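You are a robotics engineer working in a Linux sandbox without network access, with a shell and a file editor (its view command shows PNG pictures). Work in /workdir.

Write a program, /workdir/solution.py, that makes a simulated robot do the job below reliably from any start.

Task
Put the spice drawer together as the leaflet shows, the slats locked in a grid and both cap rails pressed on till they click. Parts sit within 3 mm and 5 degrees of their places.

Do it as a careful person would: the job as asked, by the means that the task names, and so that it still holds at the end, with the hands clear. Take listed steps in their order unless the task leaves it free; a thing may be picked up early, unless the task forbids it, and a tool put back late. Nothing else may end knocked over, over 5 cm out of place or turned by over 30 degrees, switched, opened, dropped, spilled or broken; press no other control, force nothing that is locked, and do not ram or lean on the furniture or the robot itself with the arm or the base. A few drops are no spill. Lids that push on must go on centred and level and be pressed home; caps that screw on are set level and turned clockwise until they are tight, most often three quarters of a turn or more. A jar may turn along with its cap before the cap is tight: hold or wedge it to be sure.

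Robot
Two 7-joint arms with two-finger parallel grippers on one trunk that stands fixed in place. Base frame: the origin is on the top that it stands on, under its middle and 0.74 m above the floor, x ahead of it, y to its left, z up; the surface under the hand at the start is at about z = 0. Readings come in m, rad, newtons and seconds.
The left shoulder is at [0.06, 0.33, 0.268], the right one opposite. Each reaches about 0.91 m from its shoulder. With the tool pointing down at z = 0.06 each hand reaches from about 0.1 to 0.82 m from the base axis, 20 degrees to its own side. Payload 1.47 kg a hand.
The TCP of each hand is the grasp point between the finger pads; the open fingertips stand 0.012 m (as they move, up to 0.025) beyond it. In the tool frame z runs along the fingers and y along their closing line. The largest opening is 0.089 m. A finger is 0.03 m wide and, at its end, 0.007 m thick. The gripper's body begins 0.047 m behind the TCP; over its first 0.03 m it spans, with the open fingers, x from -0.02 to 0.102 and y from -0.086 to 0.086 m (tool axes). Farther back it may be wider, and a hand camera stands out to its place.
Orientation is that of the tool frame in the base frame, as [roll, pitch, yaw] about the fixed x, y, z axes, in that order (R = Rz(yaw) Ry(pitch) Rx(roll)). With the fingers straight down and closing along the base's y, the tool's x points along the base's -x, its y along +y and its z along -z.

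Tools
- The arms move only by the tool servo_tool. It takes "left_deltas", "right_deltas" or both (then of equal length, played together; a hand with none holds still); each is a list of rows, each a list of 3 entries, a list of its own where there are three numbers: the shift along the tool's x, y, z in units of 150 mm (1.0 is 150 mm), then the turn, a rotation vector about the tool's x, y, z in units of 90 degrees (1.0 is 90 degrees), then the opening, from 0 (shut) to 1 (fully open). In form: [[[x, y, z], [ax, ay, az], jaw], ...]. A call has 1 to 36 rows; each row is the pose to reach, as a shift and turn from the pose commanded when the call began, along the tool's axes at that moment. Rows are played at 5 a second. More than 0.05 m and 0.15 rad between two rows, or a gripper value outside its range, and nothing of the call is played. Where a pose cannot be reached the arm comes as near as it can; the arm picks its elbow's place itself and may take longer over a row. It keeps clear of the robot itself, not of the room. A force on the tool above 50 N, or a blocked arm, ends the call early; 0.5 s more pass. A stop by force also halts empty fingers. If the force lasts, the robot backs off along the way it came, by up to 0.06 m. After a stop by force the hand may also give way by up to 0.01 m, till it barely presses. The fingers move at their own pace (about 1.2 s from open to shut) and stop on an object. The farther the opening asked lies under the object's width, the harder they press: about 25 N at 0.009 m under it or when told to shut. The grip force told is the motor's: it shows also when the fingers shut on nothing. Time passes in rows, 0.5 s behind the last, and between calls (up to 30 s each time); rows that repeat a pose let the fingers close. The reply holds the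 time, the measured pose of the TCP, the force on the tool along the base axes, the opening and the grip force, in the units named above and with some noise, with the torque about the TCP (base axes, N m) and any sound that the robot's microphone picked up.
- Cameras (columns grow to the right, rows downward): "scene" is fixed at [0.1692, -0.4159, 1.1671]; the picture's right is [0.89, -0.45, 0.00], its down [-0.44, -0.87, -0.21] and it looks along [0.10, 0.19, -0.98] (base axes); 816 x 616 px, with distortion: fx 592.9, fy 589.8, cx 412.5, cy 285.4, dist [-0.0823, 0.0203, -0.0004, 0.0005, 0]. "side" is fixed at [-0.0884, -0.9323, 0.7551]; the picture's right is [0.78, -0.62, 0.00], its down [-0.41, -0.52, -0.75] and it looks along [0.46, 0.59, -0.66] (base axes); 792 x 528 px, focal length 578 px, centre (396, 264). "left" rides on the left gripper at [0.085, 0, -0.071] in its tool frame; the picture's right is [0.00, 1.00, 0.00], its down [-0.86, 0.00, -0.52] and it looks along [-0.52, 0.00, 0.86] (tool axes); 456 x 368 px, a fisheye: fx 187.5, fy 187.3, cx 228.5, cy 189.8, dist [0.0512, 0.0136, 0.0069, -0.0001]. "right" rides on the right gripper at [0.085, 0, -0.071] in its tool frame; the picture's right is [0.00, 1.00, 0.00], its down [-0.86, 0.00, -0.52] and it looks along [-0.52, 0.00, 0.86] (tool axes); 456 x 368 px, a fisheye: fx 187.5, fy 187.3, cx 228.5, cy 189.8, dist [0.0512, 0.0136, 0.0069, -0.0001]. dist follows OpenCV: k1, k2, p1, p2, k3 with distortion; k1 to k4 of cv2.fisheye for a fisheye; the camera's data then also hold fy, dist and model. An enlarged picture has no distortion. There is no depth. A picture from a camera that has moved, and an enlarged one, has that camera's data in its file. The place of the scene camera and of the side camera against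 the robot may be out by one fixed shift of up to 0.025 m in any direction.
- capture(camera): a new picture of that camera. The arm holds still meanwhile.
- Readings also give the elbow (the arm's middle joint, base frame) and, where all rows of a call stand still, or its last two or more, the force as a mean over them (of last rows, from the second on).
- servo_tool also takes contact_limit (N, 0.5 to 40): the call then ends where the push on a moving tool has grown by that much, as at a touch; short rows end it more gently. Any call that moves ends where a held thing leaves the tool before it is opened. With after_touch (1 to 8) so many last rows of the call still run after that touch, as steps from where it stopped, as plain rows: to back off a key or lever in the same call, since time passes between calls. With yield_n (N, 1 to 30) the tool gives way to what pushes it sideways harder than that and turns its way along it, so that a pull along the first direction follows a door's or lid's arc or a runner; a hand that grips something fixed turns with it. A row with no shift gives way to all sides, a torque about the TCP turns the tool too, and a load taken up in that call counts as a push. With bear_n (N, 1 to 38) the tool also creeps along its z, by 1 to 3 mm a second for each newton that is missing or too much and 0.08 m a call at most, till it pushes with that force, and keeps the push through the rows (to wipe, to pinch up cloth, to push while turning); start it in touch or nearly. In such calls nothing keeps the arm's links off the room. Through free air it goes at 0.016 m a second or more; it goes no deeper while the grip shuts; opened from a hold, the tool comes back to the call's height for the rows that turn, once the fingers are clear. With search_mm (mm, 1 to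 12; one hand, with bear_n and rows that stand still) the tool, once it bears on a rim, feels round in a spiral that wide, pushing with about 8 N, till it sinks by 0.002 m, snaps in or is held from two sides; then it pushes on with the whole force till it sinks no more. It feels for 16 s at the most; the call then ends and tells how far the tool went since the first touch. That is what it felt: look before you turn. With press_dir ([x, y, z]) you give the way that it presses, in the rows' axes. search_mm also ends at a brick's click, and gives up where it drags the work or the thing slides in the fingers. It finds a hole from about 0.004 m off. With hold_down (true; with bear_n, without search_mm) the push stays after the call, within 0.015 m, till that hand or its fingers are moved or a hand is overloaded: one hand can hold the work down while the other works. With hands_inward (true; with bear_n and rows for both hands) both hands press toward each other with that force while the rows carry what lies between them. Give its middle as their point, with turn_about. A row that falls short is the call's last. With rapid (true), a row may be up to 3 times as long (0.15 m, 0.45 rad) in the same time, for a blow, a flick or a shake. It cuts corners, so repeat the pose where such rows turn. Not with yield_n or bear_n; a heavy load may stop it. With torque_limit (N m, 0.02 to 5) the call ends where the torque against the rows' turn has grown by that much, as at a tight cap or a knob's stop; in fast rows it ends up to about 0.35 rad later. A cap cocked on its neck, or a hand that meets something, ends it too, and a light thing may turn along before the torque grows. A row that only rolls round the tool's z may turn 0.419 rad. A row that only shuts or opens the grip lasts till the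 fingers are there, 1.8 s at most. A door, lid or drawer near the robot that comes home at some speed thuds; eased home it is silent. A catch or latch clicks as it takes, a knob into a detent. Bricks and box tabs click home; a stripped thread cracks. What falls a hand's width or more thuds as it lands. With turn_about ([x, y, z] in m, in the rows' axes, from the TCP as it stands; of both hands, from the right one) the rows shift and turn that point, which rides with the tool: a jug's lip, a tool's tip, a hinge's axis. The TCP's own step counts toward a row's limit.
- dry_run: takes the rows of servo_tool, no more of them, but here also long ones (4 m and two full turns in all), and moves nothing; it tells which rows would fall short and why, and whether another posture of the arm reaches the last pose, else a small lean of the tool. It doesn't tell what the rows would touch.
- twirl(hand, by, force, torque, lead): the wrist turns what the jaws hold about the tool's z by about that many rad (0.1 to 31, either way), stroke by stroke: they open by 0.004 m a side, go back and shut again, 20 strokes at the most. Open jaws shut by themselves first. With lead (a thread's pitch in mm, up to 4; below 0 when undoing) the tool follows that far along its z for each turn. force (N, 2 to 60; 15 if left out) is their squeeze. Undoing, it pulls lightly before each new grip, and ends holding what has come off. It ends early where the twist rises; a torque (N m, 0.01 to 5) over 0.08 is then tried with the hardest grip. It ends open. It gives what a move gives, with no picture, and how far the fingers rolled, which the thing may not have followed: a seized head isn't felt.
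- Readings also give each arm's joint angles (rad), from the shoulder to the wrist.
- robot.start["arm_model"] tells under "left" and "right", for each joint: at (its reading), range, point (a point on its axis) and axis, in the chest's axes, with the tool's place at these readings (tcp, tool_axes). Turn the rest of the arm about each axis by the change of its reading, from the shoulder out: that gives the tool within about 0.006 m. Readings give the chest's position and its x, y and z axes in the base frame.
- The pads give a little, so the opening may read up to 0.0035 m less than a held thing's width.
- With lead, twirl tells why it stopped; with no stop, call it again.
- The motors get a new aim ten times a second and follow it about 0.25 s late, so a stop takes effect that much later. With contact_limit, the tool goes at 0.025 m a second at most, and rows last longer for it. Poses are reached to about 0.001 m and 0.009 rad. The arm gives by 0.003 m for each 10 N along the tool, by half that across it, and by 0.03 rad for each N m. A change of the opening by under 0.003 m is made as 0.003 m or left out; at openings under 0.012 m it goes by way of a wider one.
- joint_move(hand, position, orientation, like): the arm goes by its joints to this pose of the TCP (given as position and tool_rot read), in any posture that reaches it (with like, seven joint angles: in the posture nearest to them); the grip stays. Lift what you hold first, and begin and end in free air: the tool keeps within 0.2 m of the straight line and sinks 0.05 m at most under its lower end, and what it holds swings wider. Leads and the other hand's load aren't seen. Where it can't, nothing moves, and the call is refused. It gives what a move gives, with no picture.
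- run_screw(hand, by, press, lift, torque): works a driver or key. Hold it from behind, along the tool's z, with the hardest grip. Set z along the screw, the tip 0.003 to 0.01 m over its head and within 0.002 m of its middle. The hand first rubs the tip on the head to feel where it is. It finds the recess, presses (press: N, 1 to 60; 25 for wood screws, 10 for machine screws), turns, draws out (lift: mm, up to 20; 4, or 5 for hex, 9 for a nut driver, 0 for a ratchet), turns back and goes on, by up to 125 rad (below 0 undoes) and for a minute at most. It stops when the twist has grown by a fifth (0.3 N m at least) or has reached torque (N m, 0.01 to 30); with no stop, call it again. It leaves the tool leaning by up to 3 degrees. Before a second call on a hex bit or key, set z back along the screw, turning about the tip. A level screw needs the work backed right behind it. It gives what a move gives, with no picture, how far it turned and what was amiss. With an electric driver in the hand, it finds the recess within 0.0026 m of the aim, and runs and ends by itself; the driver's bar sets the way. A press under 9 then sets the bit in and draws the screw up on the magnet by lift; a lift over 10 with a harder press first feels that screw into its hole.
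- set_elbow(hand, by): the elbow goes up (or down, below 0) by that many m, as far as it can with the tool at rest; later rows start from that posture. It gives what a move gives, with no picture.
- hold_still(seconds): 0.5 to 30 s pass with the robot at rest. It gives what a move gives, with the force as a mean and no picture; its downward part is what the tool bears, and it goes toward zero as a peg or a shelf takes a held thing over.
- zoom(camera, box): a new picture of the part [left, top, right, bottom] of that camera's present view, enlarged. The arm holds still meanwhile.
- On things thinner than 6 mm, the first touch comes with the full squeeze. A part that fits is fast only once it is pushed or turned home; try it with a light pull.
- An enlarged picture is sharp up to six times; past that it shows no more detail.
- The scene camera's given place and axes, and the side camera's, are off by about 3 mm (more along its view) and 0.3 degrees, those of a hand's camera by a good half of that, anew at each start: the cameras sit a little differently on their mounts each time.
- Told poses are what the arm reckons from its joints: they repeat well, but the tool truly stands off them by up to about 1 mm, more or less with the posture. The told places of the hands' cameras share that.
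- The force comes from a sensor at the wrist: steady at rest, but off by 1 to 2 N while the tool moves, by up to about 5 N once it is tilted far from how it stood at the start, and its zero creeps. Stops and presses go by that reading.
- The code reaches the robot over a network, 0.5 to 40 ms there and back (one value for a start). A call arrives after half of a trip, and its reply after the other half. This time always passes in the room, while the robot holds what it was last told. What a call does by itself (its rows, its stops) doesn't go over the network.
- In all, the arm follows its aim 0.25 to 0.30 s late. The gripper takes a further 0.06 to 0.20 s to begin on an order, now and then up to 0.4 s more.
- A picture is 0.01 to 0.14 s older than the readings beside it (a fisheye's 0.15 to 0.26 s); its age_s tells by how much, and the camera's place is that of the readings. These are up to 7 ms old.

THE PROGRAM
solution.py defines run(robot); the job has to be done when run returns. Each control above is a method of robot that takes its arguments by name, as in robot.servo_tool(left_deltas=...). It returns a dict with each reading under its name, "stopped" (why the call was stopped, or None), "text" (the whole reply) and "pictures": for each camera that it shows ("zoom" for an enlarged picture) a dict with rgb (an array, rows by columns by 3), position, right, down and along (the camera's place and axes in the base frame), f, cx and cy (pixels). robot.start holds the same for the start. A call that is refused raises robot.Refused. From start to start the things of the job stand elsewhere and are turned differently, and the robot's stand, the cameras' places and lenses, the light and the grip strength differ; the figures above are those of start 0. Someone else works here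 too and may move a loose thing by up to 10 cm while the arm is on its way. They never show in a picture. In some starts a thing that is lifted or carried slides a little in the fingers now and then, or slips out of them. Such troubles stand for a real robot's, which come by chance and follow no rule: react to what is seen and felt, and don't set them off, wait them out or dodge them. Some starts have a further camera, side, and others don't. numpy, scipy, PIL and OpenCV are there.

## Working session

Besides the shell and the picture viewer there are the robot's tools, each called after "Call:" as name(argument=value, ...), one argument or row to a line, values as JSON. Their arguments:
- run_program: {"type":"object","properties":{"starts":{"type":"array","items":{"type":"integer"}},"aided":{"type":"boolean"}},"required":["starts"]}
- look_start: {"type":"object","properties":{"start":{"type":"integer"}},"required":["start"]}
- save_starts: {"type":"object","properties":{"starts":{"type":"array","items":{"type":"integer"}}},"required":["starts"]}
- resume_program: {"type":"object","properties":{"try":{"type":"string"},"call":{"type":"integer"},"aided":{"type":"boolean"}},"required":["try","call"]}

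Start 0 reads:
time_s: 0.0
left_position: [0.3913, -0.0206, 0.3649]
left_tool_rot: [-3.14, 0.002, -3.141]
left_contact_force: [0.0, 0.0, 0.0]
left_torque: [0.0, 0.0, 0.0]
left_grip_width: 0.0889
left_grasp_force: 0.0
left_joint angles: [0.665, 0.021, 0.15, 1.625, -0.003, 1.494, -2.325]
left_elbow: [0.1009, 0.288, 0.5601]
right_position: [0.4019, -0.4118, 0.2993]
right_tool_rot: [-3.14, 0.002, 3.14]
right_contact_force: [0.0, 0.0, 0.0]
right_torque: [0.0, 0.0, 0.0]
right_grip_width: 0.0889
right_grasp_force: 0.1
right_joint angles: [-1.051, -0.571, 0.639, 2.243, 0.333, 1.382, 2.588]
right_elbow: [0.0261, -0.2081, 0.537]
chest position: [0.0, -0.0, 0.268]
chest axes: [[1.0, 0.0, 0.0], [0.0, 1.0, 0.0], [0.0, 0.0, 1.0]]
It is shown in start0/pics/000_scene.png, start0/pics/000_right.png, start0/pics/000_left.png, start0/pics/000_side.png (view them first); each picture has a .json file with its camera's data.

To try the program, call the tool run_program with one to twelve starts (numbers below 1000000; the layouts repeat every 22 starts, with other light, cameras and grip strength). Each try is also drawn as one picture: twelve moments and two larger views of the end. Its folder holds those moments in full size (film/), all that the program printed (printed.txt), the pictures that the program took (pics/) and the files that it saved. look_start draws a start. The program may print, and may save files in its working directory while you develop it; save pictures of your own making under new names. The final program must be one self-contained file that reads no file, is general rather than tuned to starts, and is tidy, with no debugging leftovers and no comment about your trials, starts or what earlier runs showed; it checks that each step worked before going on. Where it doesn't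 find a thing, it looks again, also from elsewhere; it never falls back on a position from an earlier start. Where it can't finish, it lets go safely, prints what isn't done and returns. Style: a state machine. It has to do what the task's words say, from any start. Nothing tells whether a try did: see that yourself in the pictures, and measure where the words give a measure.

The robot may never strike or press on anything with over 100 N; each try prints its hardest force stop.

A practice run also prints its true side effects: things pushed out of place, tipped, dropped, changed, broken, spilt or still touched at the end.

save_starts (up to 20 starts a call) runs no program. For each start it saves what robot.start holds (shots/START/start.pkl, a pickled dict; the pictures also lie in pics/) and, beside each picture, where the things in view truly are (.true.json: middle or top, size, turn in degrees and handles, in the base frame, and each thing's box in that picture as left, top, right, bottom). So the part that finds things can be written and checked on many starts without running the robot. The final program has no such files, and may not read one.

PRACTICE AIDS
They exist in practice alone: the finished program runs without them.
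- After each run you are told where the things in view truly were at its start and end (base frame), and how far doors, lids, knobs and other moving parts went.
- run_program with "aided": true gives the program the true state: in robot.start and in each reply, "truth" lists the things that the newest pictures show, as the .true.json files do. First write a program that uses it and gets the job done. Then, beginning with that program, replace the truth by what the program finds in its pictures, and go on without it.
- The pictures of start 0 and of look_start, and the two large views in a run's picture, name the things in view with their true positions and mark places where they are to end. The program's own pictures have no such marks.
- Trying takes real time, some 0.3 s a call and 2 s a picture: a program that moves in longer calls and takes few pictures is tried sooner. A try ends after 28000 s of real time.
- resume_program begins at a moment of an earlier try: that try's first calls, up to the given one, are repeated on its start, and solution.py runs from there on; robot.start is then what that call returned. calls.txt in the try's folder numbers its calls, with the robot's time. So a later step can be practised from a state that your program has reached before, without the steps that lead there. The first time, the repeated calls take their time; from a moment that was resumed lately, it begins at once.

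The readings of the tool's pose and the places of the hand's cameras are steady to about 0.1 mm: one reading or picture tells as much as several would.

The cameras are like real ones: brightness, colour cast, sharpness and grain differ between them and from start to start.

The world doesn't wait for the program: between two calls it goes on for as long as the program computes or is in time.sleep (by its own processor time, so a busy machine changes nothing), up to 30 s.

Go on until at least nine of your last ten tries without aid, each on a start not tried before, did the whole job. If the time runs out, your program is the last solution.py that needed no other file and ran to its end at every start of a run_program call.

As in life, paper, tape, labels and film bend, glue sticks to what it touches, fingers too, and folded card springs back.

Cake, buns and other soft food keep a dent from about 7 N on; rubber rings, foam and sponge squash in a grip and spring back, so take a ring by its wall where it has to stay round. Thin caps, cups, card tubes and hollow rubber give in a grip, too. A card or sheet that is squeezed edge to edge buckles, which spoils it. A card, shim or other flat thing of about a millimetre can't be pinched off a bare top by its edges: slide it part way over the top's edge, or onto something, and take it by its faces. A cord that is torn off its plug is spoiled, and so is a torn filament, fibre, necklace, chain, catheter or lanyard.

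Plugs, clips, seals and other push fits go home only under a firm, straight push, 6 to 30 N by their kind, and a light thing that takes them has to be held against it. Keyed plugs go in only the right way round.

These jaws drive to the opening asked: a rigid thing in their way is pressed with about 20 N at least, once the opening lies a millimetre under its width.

```bash
cd /workdir; ls -laR . | head -50; nproc; free -g; python3 -c "import sys, numpy, scipy, cv2; print(sys.version, numpy.__version__, scipy.__version__, cv2.__version__)"; for f in start0/pics/*.json; do echo $f; cat $f; echo; done
```

```text
.:
total 16
drwxr-xr-x  4 agent agent 4096 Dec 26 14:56 .
drwxr-xr-x 22 root  root  4096 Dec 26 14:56 ..
drwxr-xr-x  2 agent agent 4096 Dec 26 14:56 pics
drwxr-xr-x  3 agent agent 4096 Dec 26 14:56 start0

./pics:
total 8
drwxr-xr-x 2 agent agent 4096 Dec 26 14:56 .
drwxr-xr-x 4 agent agent 4096 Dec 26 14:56 ..

./start0:
total 12
drwxr-xr-x 3 agent agent 4096 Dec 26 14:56 .
drwxr-xr-x 4 agent agent 4096 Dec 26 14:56 ..
drwxr-xr-x 2 agent agent 4096 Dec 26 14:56 pics

./start0/pics:
total 1752
drwxr-xr-x 2 agent agent   4096 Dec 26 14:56 .
drwxr-xr-x 3 agent agent   4096 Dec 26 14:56 ..
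-rw-r--r-- 1 agent agent    271 Jan  1  1970 000_left.json
-rw-r--r-- 1 agent agent 263851 Jan  1  1970 000_left.png
-rw-r--r-- 1 agent agent    273 Jan  1  1970 000_right.json
-rw-r--r-- 1 agent agent 261814 Jan  1  1970 000_right.png
-rw-r--r-- 1 agent agent    277 Jan  1  1970 000_scene.json
-rw-r--r-- 1 agent agent 612466 Jan  1  1970 000_scene.png
-rw-r--r-- 1 agent agent    199 Jan  1  1970 000_side.json
-rw-r--r-- 1 agent agent 622940 Jan  1  1970 000_side.png
2
               total        used        free      shared  buff/cache   available
Mem:               3           0           3           0           0           3
Swap:              0           0           0
3.13.15 (main, Aug  5 2026, 12:25:43) [GCC 15.3.0] 2.3.5 1.16.1 4.12.0
start0/pics/000_left.json
{"position": [0.306, -0.0202, 0.4354], "right": [-0.0016, 1.0, -0.0014], "down": [0.8548, 0.0022, 0.519], "along": [0.519, -0.0003, -0.8548], "f": 187.5, "cx": 228.5, "cy": 189.8, "fy": 187.3, "dist": [0.0512, 0.0136, 0.0069, -0.0001], "model": "fisheye", "age_s": 0.177}
start0/pics/000_right.json
{"position": [0.3166, -0.4114, 0.3697], "right": [0.0004, 1.0, -0.0013], "down": [0.8545, 0.0003, 0.5195], "along": [0.5195, -0.0013, -0.8545], "f": 187.5, "cx": 228.5, "cy": 189.8, "fy": 187.3, "dist": [0.0512, 0.0136, 0.0069, -0.0001], "model": "fisheye", "age_s": 0.172}
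start0/pics/000_scene.json
{"position": [0.1692, -0.4159, 1.1671], "right": [0.8911, -0.4539, 0.0], "down": [-0.4437, -0.8711, -0.2106], "along": [0.0956, 0.1877, -0.9776], "f": 592.9, "cx": 412.5, "cy": 285.4, "fy": 589.8, "dist": [-0.0823, 0.0203, -0.0004, 0.0005, 0], "model": "radial", "age_s": 0.08}
start0/pics/000_side.json
{"position": [-0.0884, -0.9323, 0.7551], "right": [0.7845, -0.6201, 0.0], "down": [-0.4118, -0.521, -0.7476], "along": [0.4636, 0.5865, -0.6641], "f": 578.4, "cx": 396.0, "cy": 264.0, "age_s": 0.071}
```

View /workdir/start0/pics/000_scene.png

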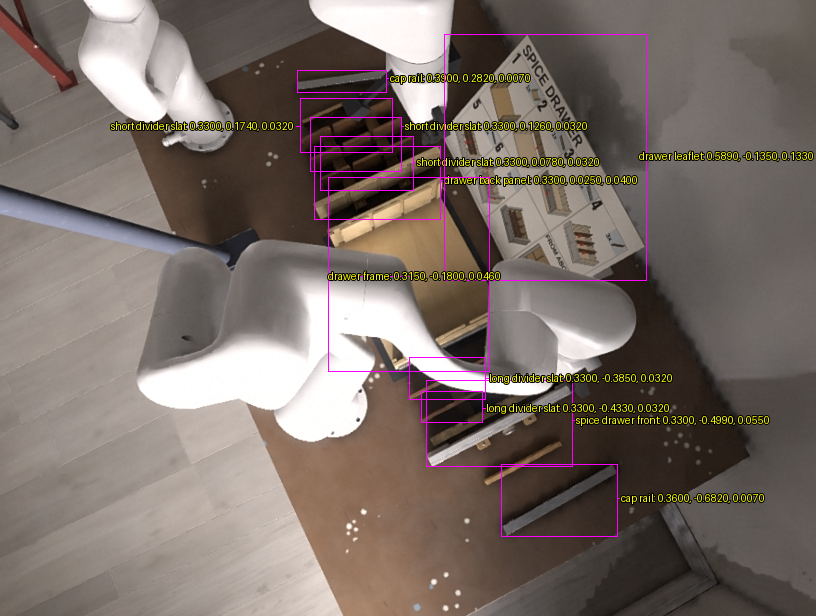

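View /workdir/start0/pics/000_right.png

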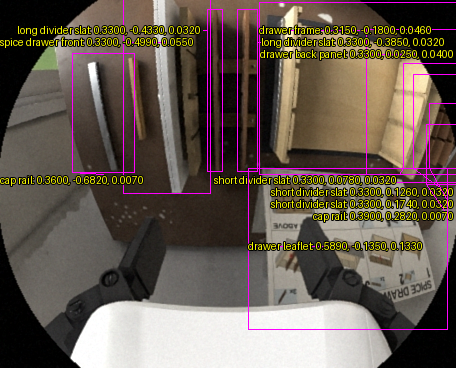

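View /workdir/start0/pics/000_left.png

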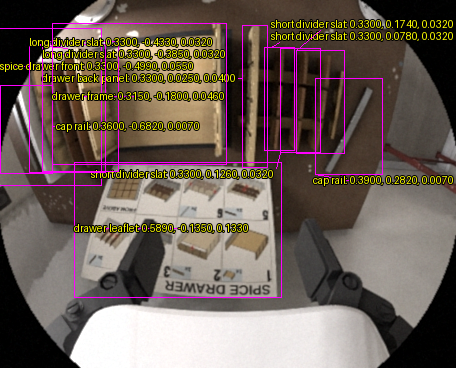

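View /workdir/start0/pics/000_side.png

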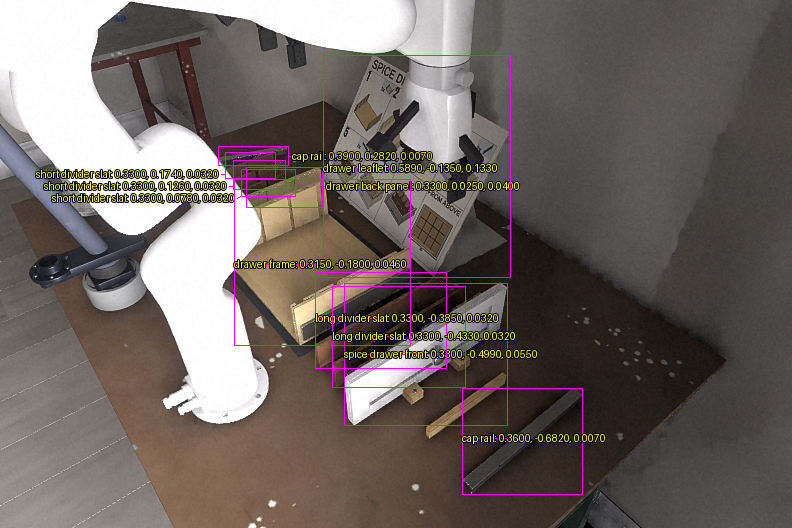

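Call:
save_starts(
  starts=[0,1,2,3,4,5,6,7,8,9,10],
)

```text
shots/0: start.pkl, pics/000_scene.true.json, pics/000_right.true.json, pics/000_left.true.json, pics/000_side.true.json
shots/1: start.pkl, pics/000_scene.true.json, pics/000_right.true.json, pics/000_left.true.json, pics/000_side.true.json
shots/2: start.pkl, pics/000_scene.true.json, pics/000_right.true.json, pics/000_left.true.json, pics/000_side.true.json
shots/3: start.pkl, pics/000_scene.true.json, pics/000_right.true.json, pics/000_left.true.json, pics/000_side.true.json
shots/4: start.pkl, pics/000_scene.true.json, pics/000_right.true.json, pics/000_left.true.json, pics/000_side.true.json
shots/5: start.pkl, pics/000_scene.true.json, pics/000_right.true.json, pics/000_left.true.json, pics/000_side.true.json
shots/6: start.pkl, pics/000_scene.true.json, pics/000_right.true.json, pics/000_left.true.json, pics/000_side.true.json
shots/7: start.pkl, pics/000_scene.true.json, pics/000_right.true.json, pics/000_left.true.json, pics/000_side.true.json
shots/8: start.pkl, pics/000_scene.true.json, pics/000_right.true.json, pics/000_left.true.json, pics/000_side.true.json
shots/9: start.pkl, pics/000_scene.true.json, pics/000_right.true.json, pics/000_left.true.json, pics/000_side.true.json
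shots/10: start.pkl, pics/000_scene.true.json, pics/000_right.true.json, pics/000_left.true.json, pics/000_side.true.json
```

Call:
look_start(
  start=1,
)

```text
time_s: 0.0
left_position: [0.4624, -0.0305, 0.2765]
left_tool_rot: [-3.141, 0.004, 3.14]
left_contact_force: [0.0, 0.0, 0.0]
left_torque: [0.0, 0.0, 0.0]
left_grip_width: 0.0888
left_grasp_force: 0.0
left_joint angles: [0.618, 0.215, 0.127, 1.639, -0.03, 1.29, -2.391]
left_elbow: [0.1479, 0.259, 0.543]
right_position: [0.4069, -0.4695, 0.3619]
right_tool_rot: [3.14, 0.002, -3.14]
right_contact_force: [0.0, 0.0, 0.0]
right_torque: [0.0, 0.0, 0.0]
right_grip_width: 0.0888
right_grasp_force: 0.1
right_joint angles: [-1.103, -0.426, 0.559, 1.998, 0.223, 1.513, 2.539]
right_elbow: [0.049, -0.2461, 0.5531]
chest position: [0.0, -0.0, 0.268]
chest axes: [[1.0, 0.0, 0.0], [0.0, 1.0, 0.0], [0.0, 0.0, 1.0]]
pictures: runs/002_start1/pics/000_scene.png, runs/002_start1/pics/000_right.png, runs/002_start1/pics/000_left.png, runs/002_start1/pics/000_side.png
```

Call:
save_starts(
  starts=[11,12,13,14,15,16,17,18,19,20,21],
)

```text
shots/11: start.pkl, pics/000_scene.true.json, pics/000_right.true.json, pics/000_left.true.json, pics/000_side.true.json
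shots/12: start.pkl, pics/000_scene.true.json, pics/000_right.true.json, pics/000_left.true.json, pics/000_side.true.json
shots/13: start.pkl, pics/000_scene.true.json, pics/000_right.true.json, pics/000_left.true.json, pics/000_side.true.json
shots/14: start.pkl, pics/000_scene.true.json, pics/000_right.true.json, pics/000_left.true.json, pics/000_side.true.json
shots/15: start.pkl, pics/000_scene.true.json, pics/000_right.true.json, pics/000_left.true.json, pics/000_side.true.json
shots/16: start.pkl, pics/000_scene.true.json, pics/000_right.true.json, pics/000_left.true.json, pics/000_side.true.json
shots/17: start.pkl, pics/000_scene.true.json, pics/000_right.true.json, pics/000_left.true.json, pics/000_side.true.json
shots/18: start.pkl, pics/000_scene.true.json, pics/000_right.true.json, pics/000_left.true.json, pics/000_side.true.json
shots/19: start.pkl, pics/000_scene.true.json, pics/000_right.true.json, pics/000_left.true.json, pics/000_side.true.json
shots/20: start.pkl, pics/000_scene.true.json, pics/000_right.true.json, pics/000_left.true.json, pics/000_side.true.json
shots/21: start.pkl, pics/000_scene.true.json, pics/000_right.true.json, pics/000_left.true.json, pics/000_side.true.json
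```

```bash
cd /workdir; ls shots/0 shots/0/pics; cat shots/0/pics/000_scene.true.json; echo; python3 -c "
import pickle
s=pickle.load(open('shots/0/start.pkl','rb'))
for k,v in s.items():
    if k!='pictures': print(k, repr(v))
for k,v in s['pictures'].items(): print(k,{a:(b if a!='rgb' else b.shape) for a,b in v.items()})
"
```

```text
shots/0:
pics
start.pkl

shots/0/pics:
000_left.json
000_left.png
000_left.true.json
000_right.json
000_right.png
000_right.true.json
000_scene.json
000_scene.png
000_scene.true.json
000_side.json
000_side.png
000_side.true.json
{"time_s": 0.0, "things": [{"name": "drawer back panel", "centre": [0.33, 0.025, 0.04], "size": [0.272, 0.012, 0.07], "yaw": -180.0, "tilt": 0, "foot_top_z": [0.005, 0.075], "box": [314, 146, 440, 219]}, {"name": "spice drawer front", "centre": [0.33, -0.499, 0.055], "size": [0.31, 0.056, 0.1], "yaw": 0.0, "tilt": 0, "foot_top_z": [0.005, 0.105], "box": [426, 380, 572, 466]}, {"name": "short divider slat", "centre": [0.33, 0.078, 0.032], "size": [0.203, 0.006, 0.054], "yaw": 0.0, "tilt": 0, "foot_top_z": [0.005, 0.059], "box": [320, 136, 413, 190]}, {"name": "short divider slat", "centre": [0.33, 0.126, 0.032], "size": [0.203, 0.006, 0.054], "yaw": 0.0, "tilt": 0, "foot_top_z": [0.005, 0.059], "box": [310, 117, 401, 171]}, {"name": "short divider slat", "centre": [0.33, 0.174, 0.032], "size": [0.203, 0.006, 0.054], "yaw": 0.0, "tilt": 0, "foot_top_z": [0.005, 0.059], "box": [300, 98, 392, 152]}, {"name": "long divider slat", "centre": [0.33, -0.385, 0.032], "size": [0.272, 0.006, 0.054], "yaw": 0.0, "tilt": 0, "foot_top_z": [0.005, 0.059], "box": [409, 357, 485, 399]}, {"name": "long divider slat", "centre": [0.33, -0.433, 0.032], "size": [0.272, 0.006, 0.054], "yaw": 0.0, "tilt": 0, "foot_top_z": [0.005, 0.059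], "box": [421, 391, 482, 422]}, {"name": "cap rail", "centre": [0.39, 0.282, 0.007], "size": [0.018, 0.24, 0.014], "yaw": -108.0, "tilt": 0, "foot_top_z": [0.0, 0.014], "box": [297, 70, 386, 92]}, {"name": "cap rail", "centre": [0.36, -0.682, 0.007], "size": [0.018, 0.24, 0.014], "yaw": 91.0, "tilt": 0, "foot_top_z": [0.0, 0.014], "box": [501, 464, 617, 536]}, {"name": "drawer leaflet", "centre": [0.589, -0.135, 0.133], "size": [0.42, 0.193, 0.265], "yaw": -93.0, "tilt": 0, "foot_top_z": [0.0, 0.265], "box": [444, 34, 646, 280]}, {"name": "drawer frame", "centre": [0.315, -0.18, 0.046], "size": [0.3, 0.24, 0.088], "yaw": -90.0, "tilt": 0, "foot_top_z": [0.002, 0.09], "box": [328, 177, 489, 371]}]}
stopped None
text 'time_s: 0.0\nleft_position: [0.3913, -0.0206, 0.3649]\nleft_tool_rot: [-3.14, 0.002, -3.141]\nleft_contact_force: [0.0, 0.0, 0.0]\nleft_torque: [0.0, 0.0, 0.0]\nleft_grip_width: 0.0889\nleft_grasp_force: 0.0\nleft_joint angles: [0.665, 0.021, 0.15, 1.625, -0.003, 1.494, -2.325]\nleft_elbow: [0.1009, 0.288, 0.5601]\nright_position: [0.4019, -0.4118, 0.2993]\nright_tool_rot: [-3.14, 0.002, 3.14]\nright_contact_force: [0.0, 0.0, 0.0]\nright_torque: [0.0, 0.0, 0.0]\nright_grip_width: 0.0889\nright_grasp_force: 0.1\nright_joint angles: [-1.051, -0.571, 0.639, 2.243, 0.333, 1.382, 2.588]\nright_elbow: [0.0261, -0.2081, 0.537]\nchest position: [0.0, -0.0, 0.268]\nchest axes: [[1.0, 0.0, 0.0], [0.0, 1.0, 0.0], [0.0, 0.0, 1.0]]'
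time_s 0.0
left_position [0.3913, -0.0206, 0.3649]
left_tool_rot [-3.14, 0.002, -3.141]
left_contact_force [0.0, 0.0, 0.0]
left_torque [0.0, 0.0, 0.0]
left_grip_width 0.0889
left_grasp_force 0.0
left_joint angles [0.665, 0.021, 0.15, 1.625, -0.003, 1.494, -2.325]
left_elbow [0.1009, 0.288, 0.5601]
right_position [0.4019, -0.4118, 0.2993]
right_tool_rot [-3.14, 0.002, 3.14]
right_contact_force [0.0, 0.0, 0.0]
right_torque [0.0, 0.0, 0.0]
right_grip_width 0.0889
right_grasp_force 0.1
right_joint angles [-1.051, -0.571, 0.639, 2.243, 0.333, 1.382, 2.588]
right_elbow [0.0261, -0.2081, 0.537]
chest position [0.0, -0.0, 0.268]
chest axes [[1.0, 0.0, 0.0], [0.0, 1.0, 0.0], [0.0, 0.0, 1.0]]
arm_model {'left': {'at': [0.66514, 0.02094, 0.15097, 1.6249, -0.00279, 1.49435, -2.32513], 'range': [[-3.05433, 3.05433], [-2.02458, 2.05949], [-3.05433, 3.05433], [-0.05236, 3.15905], [-3.05433, 3.05433], [-1.65806, 3.10669], [-3.05433, 3.05433]], 'point': [[0.06, 0.33, 0.0], [0.06, 0.33, 0.0], [0.0648, 0.3262, 0.293], [0.1008, 0.288, 0.2919], [0.3389, 0.0351, 0.3436], [0.3389, 0.0351, 0.3436], [0.391, -0.0204, 0.2467]], 'axis': [[0.0, 0.0, -1.0], [0.6171, 0.7869, 0.0], [-0.0165, 0.0129, -0.9998], [0.7284, 0.6852, -0.0031], [-0.6831, 0.7265, 0.0747], [0.7285, 0.685, -0.0004], [-0.0009, 0.0015, 1.0]], 'slides': [False, False, False, False, False, False, False], 'tcp': [0.3912, -0.0206, 0.0969], 'tool_axes': [[-1.0, -0.0003, -0.0009], [-0.0003, 1.0, -0.0015], [0.0009, -0.0015, -1.0]]}, 'right': {'at': [-1.05069, -0.56985, 0.63879, 2.24275, 0.33301, 1.38248, 2.58763], 'range': [[-3.05433, 3.05433], [-2.02458, 2.05949], [-3.05433, 3.05433], [-0.05236, 3.15905], [-3.05433, 3.05433], [-1.65806, 3.10669], [-3.05433, 3.05433]], 'point': [[0.06, -0.33, 0.0], [0.06, -0.33, 0.0], [-0.0186, -0.1928, 0.2467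], [0.0262, -0.2081, 0.2695], [0.3371, -0.3713, 0.278], [0.3371, -0.3713, 0.278], [0.4018, -0.4115, 0.1812]], 'axis': [[0.0, 0.0, 1.0], [0.8677, 0.497, 0.0], [-0.2682, 0.4682, 0.842], [0.4471, 0.8346, -0.3217], [0.8348, -0.5185, -0.1851], [0.5276, 0.8495, -0.0004], [0.0016, -0.0015, -1.0]], 'slides': [False, False, False, False, False, False, False], 'tcp': [0.402, -0.4117, 0.0314], 'tool_axes': [[-1.0, 0.0018, -0.0016], [0.0018, 1.0, -0.0015], [0.0016, -0.0015, -1.0]]}}
scene {'position': array([ 0.1692, -0.4159,  1.1671]), 'right': array([ 0.8911, -0.4539,  0.    ]), 'down': array([-0.4437, -0.8711, -0.2106]), 'along': array([ 0.0956,  0.1877, -0.9776]), 'f': 592.9, 'cx': 412.5, 'cy': 285.4, 'fy': 589.8, 'dist': array([-0.0823,  0.0203, -0.0004,  0.0005,  0.    ]), 'model': 'radial', 'age_s': 0.08, 'rgb': (616, 816, 3)}
right {'position': array([ 0.3166, -0.4114,  0.3697]), 'right': array([ 4.0e-04,  1.0e+00, -1.3e-03]), 'down': array([8.545e-01, 3.000e-04, 5.195e-01]), 'along': array([ 0.5195, -0.0013, -0.8545]), 'f': 187.5, 'cx': 228.5, 'cy': 189.8, 'fy': 187.3, 'dist': array([ 0.0512,  0.0136,  0.0069, -0.0001]), 'model': 'fisheye', 'age_s': 0.172, 'rgb': (368, 456, 3)}
left {'position': array([ 0.306 , -0.0202,  0.4354]), 'right': array([-0.0016,  1.    , -0.0014]), 'down': array([0.8548, 0.0022, 0.519 ]), 'along': array([ 5.190e-01, -3.000e-04, -8.548e-01]), 'f': 187.5, 'cx': 228.5, 'cy': 189.8, 'fy': 187.3, 'dist': array([ 0.0512,  0.0136,  0.0069, -0.0001]), 'model': 'fisheye', 'age_s': 0.177, 'rgb': (368, 456, 3)}
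side {'position': array([-0.0884, -0.9323,  0.7551]), 'right': array([ 0.7845, -0.6201,  0.    ]), 'down': array([-0.4118, -0.521 , -0.7476]), 'along': array([ 0.4636,  0.5865, -0.6641]), 'f': 578.4, 'cx': 396.0, 'cy': 264.0, 'age_s': 0.071, 'rgb': (528, 792, 3)}
```

View /workdir/runs/002_start1/pics/000_scene.png

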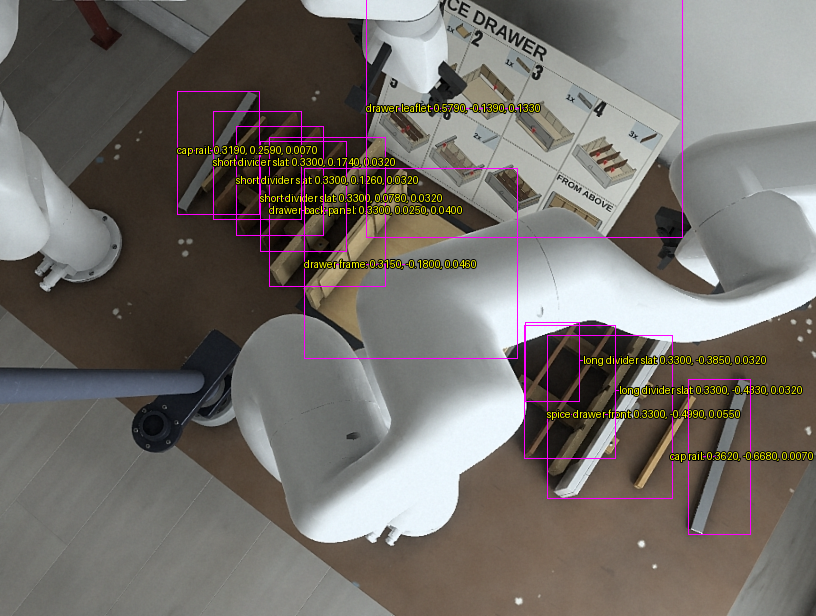

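View /workdir/runs/002_start1/pics/000_side.png

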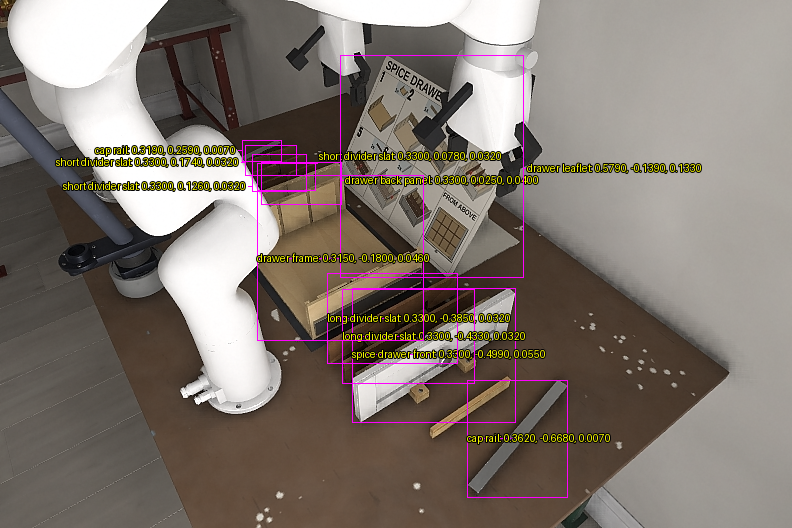

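```bash
cd /workdir; python3 -c "
import json,glob,pickle
for i in range(22):
    d={}
    for f in sorted(glob.glob(f'shots/{i}/pics/*.true.json')):
        for t in json.load(open(f))['things']:
            d[(t['name'],tuple(t['centre']))]=t
    s=pickle.load(open(f'shots/{i}/start.pkl','rb'))
    print('---',i,list(s['pictures']),s['left_position'],s['right_position'],s['chest position'], s['arm_model']['left']['point'][0], s['arm_model']['right']['point'][0])
    for k in sorted(d):
        t=d[k]; print('   ',t['name'],t['centre'],t['size'],t['yaw'],t['tilt'],[k for k in t if k not in ('name','centre','size','yaw','tilt','foot_top_z','box')])
" | head -150
```

```text
--- 0 ['scene', 'right', 'left', 'side'] [0.3913, -0.0206, 0.3649] [0.4019, -0.4118, 0.2993] [0.0, -0.0, 0.268] [0.06, 0.33, 0.0] [0.06, -0.33, 0.0]
    cap rail [0.36, -0.682, 0.007] [0.018, 0.24, 0.014] 91.0 0 []
    cap rail [0.39, 0.282, 0.007] [0.018, 0.24, 0.014] -108.0 0 []
    drawer back panel [0.33, 0.025, 0.04] [0.272, 0.012, 0.07] -180.0 0 []
    drawer frame [0.315, -0.18, 0.046] [0.3, 0.24, 0.088] -90.0 0 []
    drawer leaflet [0.589, -0.135, 0.133] [0.42, 0.193, 0.265] -93.0 0 []
    long divider slat [0.33, -0.433, 0.032] [0.272, 0.006, 0.054] 0.0 0 []
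    long divider slat [0.33, -0.385, 0.032] [0.272, 0.006, 0.054] 0.0 0 []
    short divider slat [0.33, 0.078, 0.032] [0.203, 0.006, 0.054] 0.0 0 []
    short divider slat [0.33, 0.126, 0.032] [0.203, 0.006, 0.054] 0.0 0 []
    short divider slat [0.33, 0.174, 0.032] [0.203, 0.006, 0.054] 0.0 0 []
    spice drawer front [0.33, -0.499, 0.055] [0.31, 0.056, 0.1] 0.0 0 []
--- 1 ['scene', 'right', 'left', 'side'] [0.4624, -0.0305, 0.2765] [0.4069, -0.4695, 0.3619] [0.0, -0.0, 0.268] [0.06, 0.33, 0.0] [0.06, -0.33, 0.0]
    cap rail [0.319, 0.259, 0.007] [0.018, 0.24, 0.014] -79.0 0 []
    cap rail [0.362, -0.668, 0.007] [0.018, 0.24, 0.014] -79.0 0 []
    drawer back panel [0.33, 0.025, 0.04] [0.272, 0.012, 0.07] -180.0 0 []
    drawer frame [0.315, -0.18, 0.046] [0.3, 0.24, 0.088] -90.0 0 []
    drawer leaflet [0.579, -0.139, 0.133] [0.42, 0.193, 0.265] -90.0 0 []
    long divider slat [0.33, -0.433, 0.032] [0.272, 0.006, 0.054] 0.0 0 []
    long divider slat [0.33, -0.385, 0.032] [0.272, 0.006, 0.054] 0.0 0 []
    short divider slat [0.33, 0.078, 0.032] [0.203, 0.006, 0.054] 0.0 0 []
    short divider slat [0.33, 0.126, 0.032] [0.203, 0.006, 0.054] 0.0 0 []
    short divider slat [0.33, 0.174, 0.032] [0.203, 0.006, 0.054] 0.0 0 []
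    spice drawer front [0.33, -0.499, 0.055] [0.31, 0.056, 0.1] 0.0 0 []
--- 2 ['scene', 'right', 'left', 'side'] [0.3893, -0.0397, 0.3197] [0.1967, -0.7065, 0.3067] [-0.0, -0.0, 0.2679] [0.06, 0.33, 0.0] [0.06, -0.33, 0.0]
    cap rail [0.255, -0.632, 0.007] [0.018, 0.24, 0.014] -112.0 0 []
    cap rail [0.262, 0.3, 0.007] [0.018, 0.24, 0.014] -105.0 0 []
    drawer back panel [0.33, 0.025, 0.04] [0.272, 0.012, 0.07] -180.0 0 []
    drawer frame [0.315, -0.18, 0.046] [0.3, 0.24, 0.088] -90.0 0 []
    drawer leaflet [0.585, -0.238, 0.133] [0.42, 0.193, 0.265] -91.0 0 []
    long divider slat [0.33, -0.433, 0.032] [0.272, 0.006, 0.054] 0.0 0 []
    long divider slat [0.33, -0.385, 0.032] [0.272, 0.006, 0.054] 0.0 0 []
    short divider slat [0.33, 0.078, 0.032] [0.203, 0.006, 0.054] 0.0 0 []
    short divider slat [0.33, 0.126, 0.032] [0.203, 0.006, 0.054] 0.0 0 []
    short divider slat [0.33, 0.174, 0.032] [0.203, 0.006, 0.054] 0.0 0 []
    spice drawer front [0.33, -0.499, 0.055] [0.31, 0.056, 0.1] 0.0 0 []
--- 3 ['scene', 'right', 'left', 'side'] [0.5275, -0.0158, 0.2654] [0.3946, -0.5052, 0.2938] [0.0, -0.0001, 0.268] [0.06, 0.33, 0.0] [0.06, -0.33, 0.0]
    cap rail [0.232, 0.268, 0.007] [0.018, 0.24, 0.014] -88.0 0 []
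    cap rail [0.437, -0.562, 0.007] [0.018, 0.24, 0.014] -94.0 0 []
    drawer back panel [0.33, 0.025, 0.04] [0.272, 0.012, 0.07] 180.0 0 []
    drawer frame [0.315, -0.18, 0.046] [0.3, 0.24, 0.088] -90.0 0 []
    drawer leaflet [0.608, -0.163, 0.133] [0.42, 0.193, 0.265] -89.0 0 []
    long divider slat [0.33, -0.433, 0.032] [0.272, 0.006, 0.054] 0.0 0 []
    long divider slat [0.33, -0.385, 0.032] [0.272, 0.006, 0.054] 0.0 0 []
    short divider slat [0.33, 0.078, 0.032] [0.203, 0.006, 0.054] 0.0 0 []
    short divider slat [0.33, 0.126, 0.032] [0.203, 0.006, 0.054] 0.0 0 []
    short divider slat [0.33, 0.174, 0.032] [0.203, 0.006, 0.054] 0.0 0 []
    spice drawer front [0.403, -0.673, 0.05] [0.31, 0.056, 0.1] 0.0 0 []
--- 4 ['scene', 'right', 'left', 'side'] [0.4627, -0.0113, 0.2668] [0.4163, -0.4438, 0.3489] [0.0001, 0.0001, 0.2682] [0.06, 0.33, 0.0] [0.06, -0.33, 0.0]
    cap rail [0.291, 0.315, 0.007] [0.018, 0.24, 0.014] 123.0 0 []
    cap rail [0.414, -0.619, 0.007] [0.018, 0.24, 0.014] 93.0 0 []
    drawer back panel [0.33, 0.025, 0.04] [0.272, 0.012, 0.07] -180.0 0 []
    drawer frame [0.315, -0.18, 0.046] [0.3, 0.24, 0.088] -90.0 0 []
    drawer leaflet [0.59, -0.154, 0.133] [0.42, 0.193, 0.265] -93.0 0 []
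    long divider slat [0.33, -0.433, 0.032] [0.272, 0.006, 0.054] 0.0 0 []
    long divider slat [0.33, -0.385, 0.032] [0.272, 0.006, 0.054] 0.0 0 []
    short divider slat [0.33, 0.078, 0.032] [0.203, 0.006, 0.054] 0.0 0 []
    short divider slat [0.33, 0.126, 0.032] [0.203, 0.006, 0.054] 0.0 0 []
    short divider slat [0.33, 0.174, 0.032] [0.203, 0.006, 0.054] 0.0 0 []
    spice drawer front [0.33, -0.499, 0.055] [0.31, 0.056, 0.1] 0.0 0 []
--- 5 ['scene', 'right', 'left', 'side'] [0.3172, -0.0464, 0.3677] [0.1978, -0.706, 0.3105] [0.0001, -0.0001, 0.2679] [0.06, 0.33, 0.0] [0.06, -0.33, 0.0]
    cap rail [0.31, -0.653, 0.007] [0.018, 0.24, 0.014] 60.0 0 []
    cap rail [0.329, 0.277, 0.007] [0.018, 0.24, 0.014] 110.0 0 []
    drawer back panel [0.33, 0.025, 0.04] [0.272, 0.012, 0.07] -180.0 0 []
    drawer frame [0.315, -0.18, 0.046] [0.3, 0.24, 0.088] -90.0 0 []
    drawer leaflet [0.592, -0.202, 0.133] [0.42, 0.193, 0.265] -87.0 0 []
    long divider slat [0.33, -0.433, 0.032] [0.272, 0.006, 0.054] 0.0 0 []
    long divider slat [0.33, -0.385, 0.032] [0.272, 0.006, 0.054] 0.0 0 []
    short divider slat [0.33, 0.078, 0.032] [0.203, 0.006, 0.054] 0.0 0 []
    short divider slat [0.33, 0.126, 0.032] [0.203, 0.006, 0.054] 0.0 0 []
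    short divider slat [0.33, 0.174, 0.032] [0.203, 0.006, 0.054] 0.0 0 []
    spice drawer front [0.33, -0.499, 0.055] [0.31, 0.056, 0.1] 0.0 0 []
--- 6 ['scene', 'right', 'left', 'side'] [0.3164, -0.0511, 0.3677] [0.436, -0.4912, 0.3658] [0.0, 0.0002, 0.2679] [0.06, 0.33, 0.0] [0.06, -0.33, 0.0]
    cap rail [0.316, -0.663, 0.007] [0.018, 0.24, 0.014] -70.0 0 []
    cap rail [0.383, 0.297, 0.007] [0.018, 0.24, 0.014] 116.0 0 []
    drawer back panel [0.33, 0.025, 0.04] [0.272, 0.012, 0.07] 180.0 0 []
    drawer frame [0.315, -0.18, 0.046] [0.3, 0.24, 0.088] -90.0 0 []
    drawer leaflet [0.605, -0.186, 0.133] [0.42, 0.193, 0.265] -87.0 0 []
    long divider slat [0.33, -0.433, 0.032] [0.272, 0.006, 0.054] 0.0 0 []
    long divider slat [0.33, -0.385, 0.032] [0.272, 0.006, 0.054] 0.0 0 []
    short divider slat [0.33, 0.078, 0.032] [0.203, 0.006, 0.054] 0.0 0 []
    short divider slat [0.33, 0.126, 0.032] [0.203, 0.006, 0.054] 0.0 0 []
    short divider slat [0.33, 0.174, 0.032] [0.203, 0.006, 0.054] 0.0 0 []
    spice drawer front [0.33, -0.499, 0.055] [0.31, 0.056, 0.1] 0.0 0 []
--- 7 ['scene', 'right', 'left', 'side'] [0.3905, -0.0315, 0.2852] [0.4054, -0.4967, 0.2925] [-0.0, 0.0, 0.268] [0.06, 0.33, 0.0] [0.06, -0.33, 0.0]
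    cap rail [0.245, 0.27, 0.007] [0.018, 0.24, 0.014] 85.0 0 []
    cap rail [0.261, -0.637, 0.007] [0.018, 0.24, 0.014] 87.0 0 []
    drawer back panel [0.33, 0.025, 0.04] [0.272, 0.012, 0.07] -180.0 0 []
    drawer frame [0.315, -0.18, 0.046] [0.3, 0.24, 0.088] -90.0 0 []
    drawer leaflet [0.591, -0.107, 0.133] [0.42, 0.193, 0.265] -88.0 0 []
    long divider slat [0.33, -0.433, 0.032] [0.272, 0.006, 0.054] 0.0 0 []
    long divider slat [0.33, -0.385, 0.032] [0.272, 0.006, 0.054] 0.0 0 []
    short divider slat [0.33, 0.078, 0.032] [0.203, 0.006, 0.054] 0.0 0 []
    short divider slat [0.33, 0.126, 0.032] [0.203, 0.006, 0.054] 0.0 0 []
    short divider slat [0.33, 0.174, 0.032] [0.203, 0.006, 0.054] 0.0 0 []
    spice drawer front [0.33, -0.499, 0.055] [0.31, 0.056, 0.1] 0.0 0 []
--- 8 ['scene', 'right', 'left', 'side'] [0.4619, -0.0334, 0.2376] [0.197, -0.7067, 0.2623] [0.0, -0.0, 0.2681] [0.06, 0.33, 0.0] [0.06, -0.33, 0.0]
    cap rail [0.337, -0.668, 0.007] [0.018, 0.24, 0.014] -59.0 0 []
    cap rail [0.35, 0.315, 0.007] [0.018, 0.24, 0.014] 91.0 0 []
    drawer back panel [0.33, 0.025, 0.04] [0.272, 0.012, 0.07] 180.0 0 []
    drawer frame [0.315, -0.18, 0.046] [0.3, 0.24, 0.088] -90.0 0 []
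    drawer leaflet [0.586, -0.13, 0.133] [0.42, 0.193, 0.265] -91.0 0 []
    long divider slat [0.33, -0.433, 0.032] [0.272, 0.006, 0.054] 0.0 0 []
    long divider slat [0.33, -0.385, 0.032] [0.272, 0.006, 0.054] 0.0 0 []
    short divider slat [0.33, 0.078, 0.032] [0.203, 0.006, 0.054] 0.0 0 []
    short divider slat [0.33, 0.126, 0.032] [0.203, 0.006, 0.054] 0.0 0 []
    short divider slat [0.33, 0.174, 0.032] [0.203, 0.006, 0.054] 0.0 0 []
    spice drawer front [0.33, -0.499, 0.055] [0.31, 0.056, 0.1] 0.0 0 []
--- 9 ['scene', 'right', 'left', 'side'] [0.5264, 0.0096, 0.2798] [0.4532, -0.4567, 0.3283] [-0.0001, -0.0001, 0.2679] [0.06, 0.33, 0.0] [0.06, -0.33, 0.0]
    cap rail [0.255, -0.63, 0.007] [0.018, 0.24, 0.014] -98.0 0 []
    cap rail [0.33, 0.326, 0.007] [0.018, 0.24, 0.014] -109.0 0 []
    drawer back panel [0.33, 0.025, 0.04] [0.272, 0.012, 0.07] 180.0 0 []
    drawer frame [0.315, -0.18, 0.046] [0.3, 0.24, 0.088] -90.0 0 []
    drawer leaflet [0.59, -0.069, 0.133] [0.42, 0.193, 0.265] -88.0 0 []
    long divider slat [0.33, -0.433, 0.032] [0.272, 0.006, 0.054] 0.0 0 []
    long divider slat [0.33, -0.385, 0.032] [0.272, 0.006, 0.054] 0.0 0 []
    short divider slat [0.33, 0.078, 0.032] [0.203, 0.006, 0.054] 0.0 0 []
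    short divider slat [0.33, 0.126, 0.032] [0.203, 0.006, 0.054] 0.0 0 []
    short divider slat [0.33, 0.174, 0.032] [0.203, 0.006, 0.054] 0.0 0 []
    spice drawer front [0.33, -0.499, 0.055] [0.31, 0.056, 0.1] 0.0 0 []
--- 10 ['scene', 'right', 'left', 'side'] [0.463, 0.0017, 0.2934] [0.3925, -0.4105, 0.3633] [-0.0001, -0.0001, 0.2682] [0.06, 0.33, 0.0] [0.06, -0.33, 0.0]
    cap rail [0.3, -0.673, 0.007] [0.018, 0.24, 0.014] 38.0 0 []
    cap rail [0.38, 0.284, 0.007] [0.018, 0.24, 0.014] -85.0 0 []
    drawer back panel [0.33, 0.025, 0.04] [0.272, 0.012, 0.07] -180.0 0 []
    drawer frame [0.315, -0.18, 0.046] [0.3, 0.24, 0.088] -90.0 0 []
    drawer leaflet [0.606, -0.055, 0.133] [0.42, 0.193, 0.265] -94.0 0 []
    long divider slat [0.33, -0.433, 0.032] [0.272, 0.006, 0.054] 0.0 0 []
    long divider slat [0.33, -0.385, 0.032] [0.272, 0.006, 0.054] 0.0 0 []
    short divider slat [0.33, 0.078, 0.032] [0.203, 0.006, 0.054] 0.0 0 []
    short divider slat [0.33, 0.126, 0.032] [0.203, 0.006, 0.054] 0.0 0 []
    short divider slat [0.33, 0.174, 0.032] [0.203, 0.006, 0.054] 0.0 0 []
    spice drawer front [0.33, -0.499, 0.055] [0.31, 0.056, 0.1] 0.0 0 []
--- 11 ['scene', 'right', 'left', 'side'] [0.4629, 0.0124, 0.2587] [0.3702, -0.5231, 0.3473] [0.0001, -0.0001, 0.268] [0.06, 0.33, 0.0] [0.06, -0.33, 0.0]
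    cap rail [0.326, -0.658, 0.007] [0.018, 0.24, 0.014] -112.0 0 []
    cap rail [0.386, 0.306, 0.007] [0.018, 0.24, 0.014] 57.0 0 []
    drawer back panel [0.33, 0.025, 0.04] [0.272, 0.012, 0.07] 180.0 0 []
    drawer frame [0.315, -0.18, 0.046] [0.3, 0.24, 0.088] -90.0 0 []
    drawer leaflet [0.596, -0.235, 0.133] [0.42, 0.193, 0.265] -88.0 0 []
    long divider slat [0.33, -0.433, 0.032] [0.272, 0.006, 0.054] 0.0 0 []
    long divider slat [0.33, -0.385, 0.032] [0.272, 0.006, 0.054] 0.0 0 []
    short divider slat [0.33, 0.078, 0.032] [0.203, 0.006, 0.054] 0.0 0 []
    short divider slat [0.33, 0.126, 0.032] [0.203, 0.006, 0.054] 0.0 0 []
    short divider slat [0.33, 0.174, 0.032] [0.203, 0.006, 0.054] 0.0 0 []
    spice drawer front [0.33, -0.499, 0.055] [0.31, 0.056, 0.1] 0.0 0 []
--- 12 ['scene', 'right', 'left', 'side'] [0.3167, -0.0481, 0.3677] [0.3782, -0.473, 0.3412] [0.0001, 0.0002, 0.2679] [0.06, 0.33, 0.0] [0.06, -0.33, 0.0]
    cap rail [0.265, -0.621, 0.007] [0.018, 0.24, 0.014] -102.0 0 []
    cap rail [0.336, 0.303, 0.007] [0.018, 0.24, 0.014] -57.0 0 []
    drawer back panel [0.33, 0.025, 0.04] [0.272, 0.012, 0.07] 180.0 0 []
    drawer frame [0.315, -0.18, 0.046] [0.3, 0.24, 0.088] -90.0 0 []
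    drawer leaflet [0.592, -0.159, 0.133] [0.42, 0.193, 0.265] -90.0 0 []Exception ignored on flushing sys.stdout:
BrokenPipeError: [Errno 32] Broken pipe
```

```bash
cd /workdir; mkdir -p v; python3 -c "
import cv2,numpy as np
ims=[cv2.resize(cv2.imread(f'shots/{i}/pics/000_scene.png'),(490,370),interpolation=cv2.INTER_AREA) for i in range(12)]
cv2.imwrite('v/a.png',np.vstack([np.hstack(ims[i*4:i*4+4]) for i in range(3)]))
"
```

```text
(no output)
```

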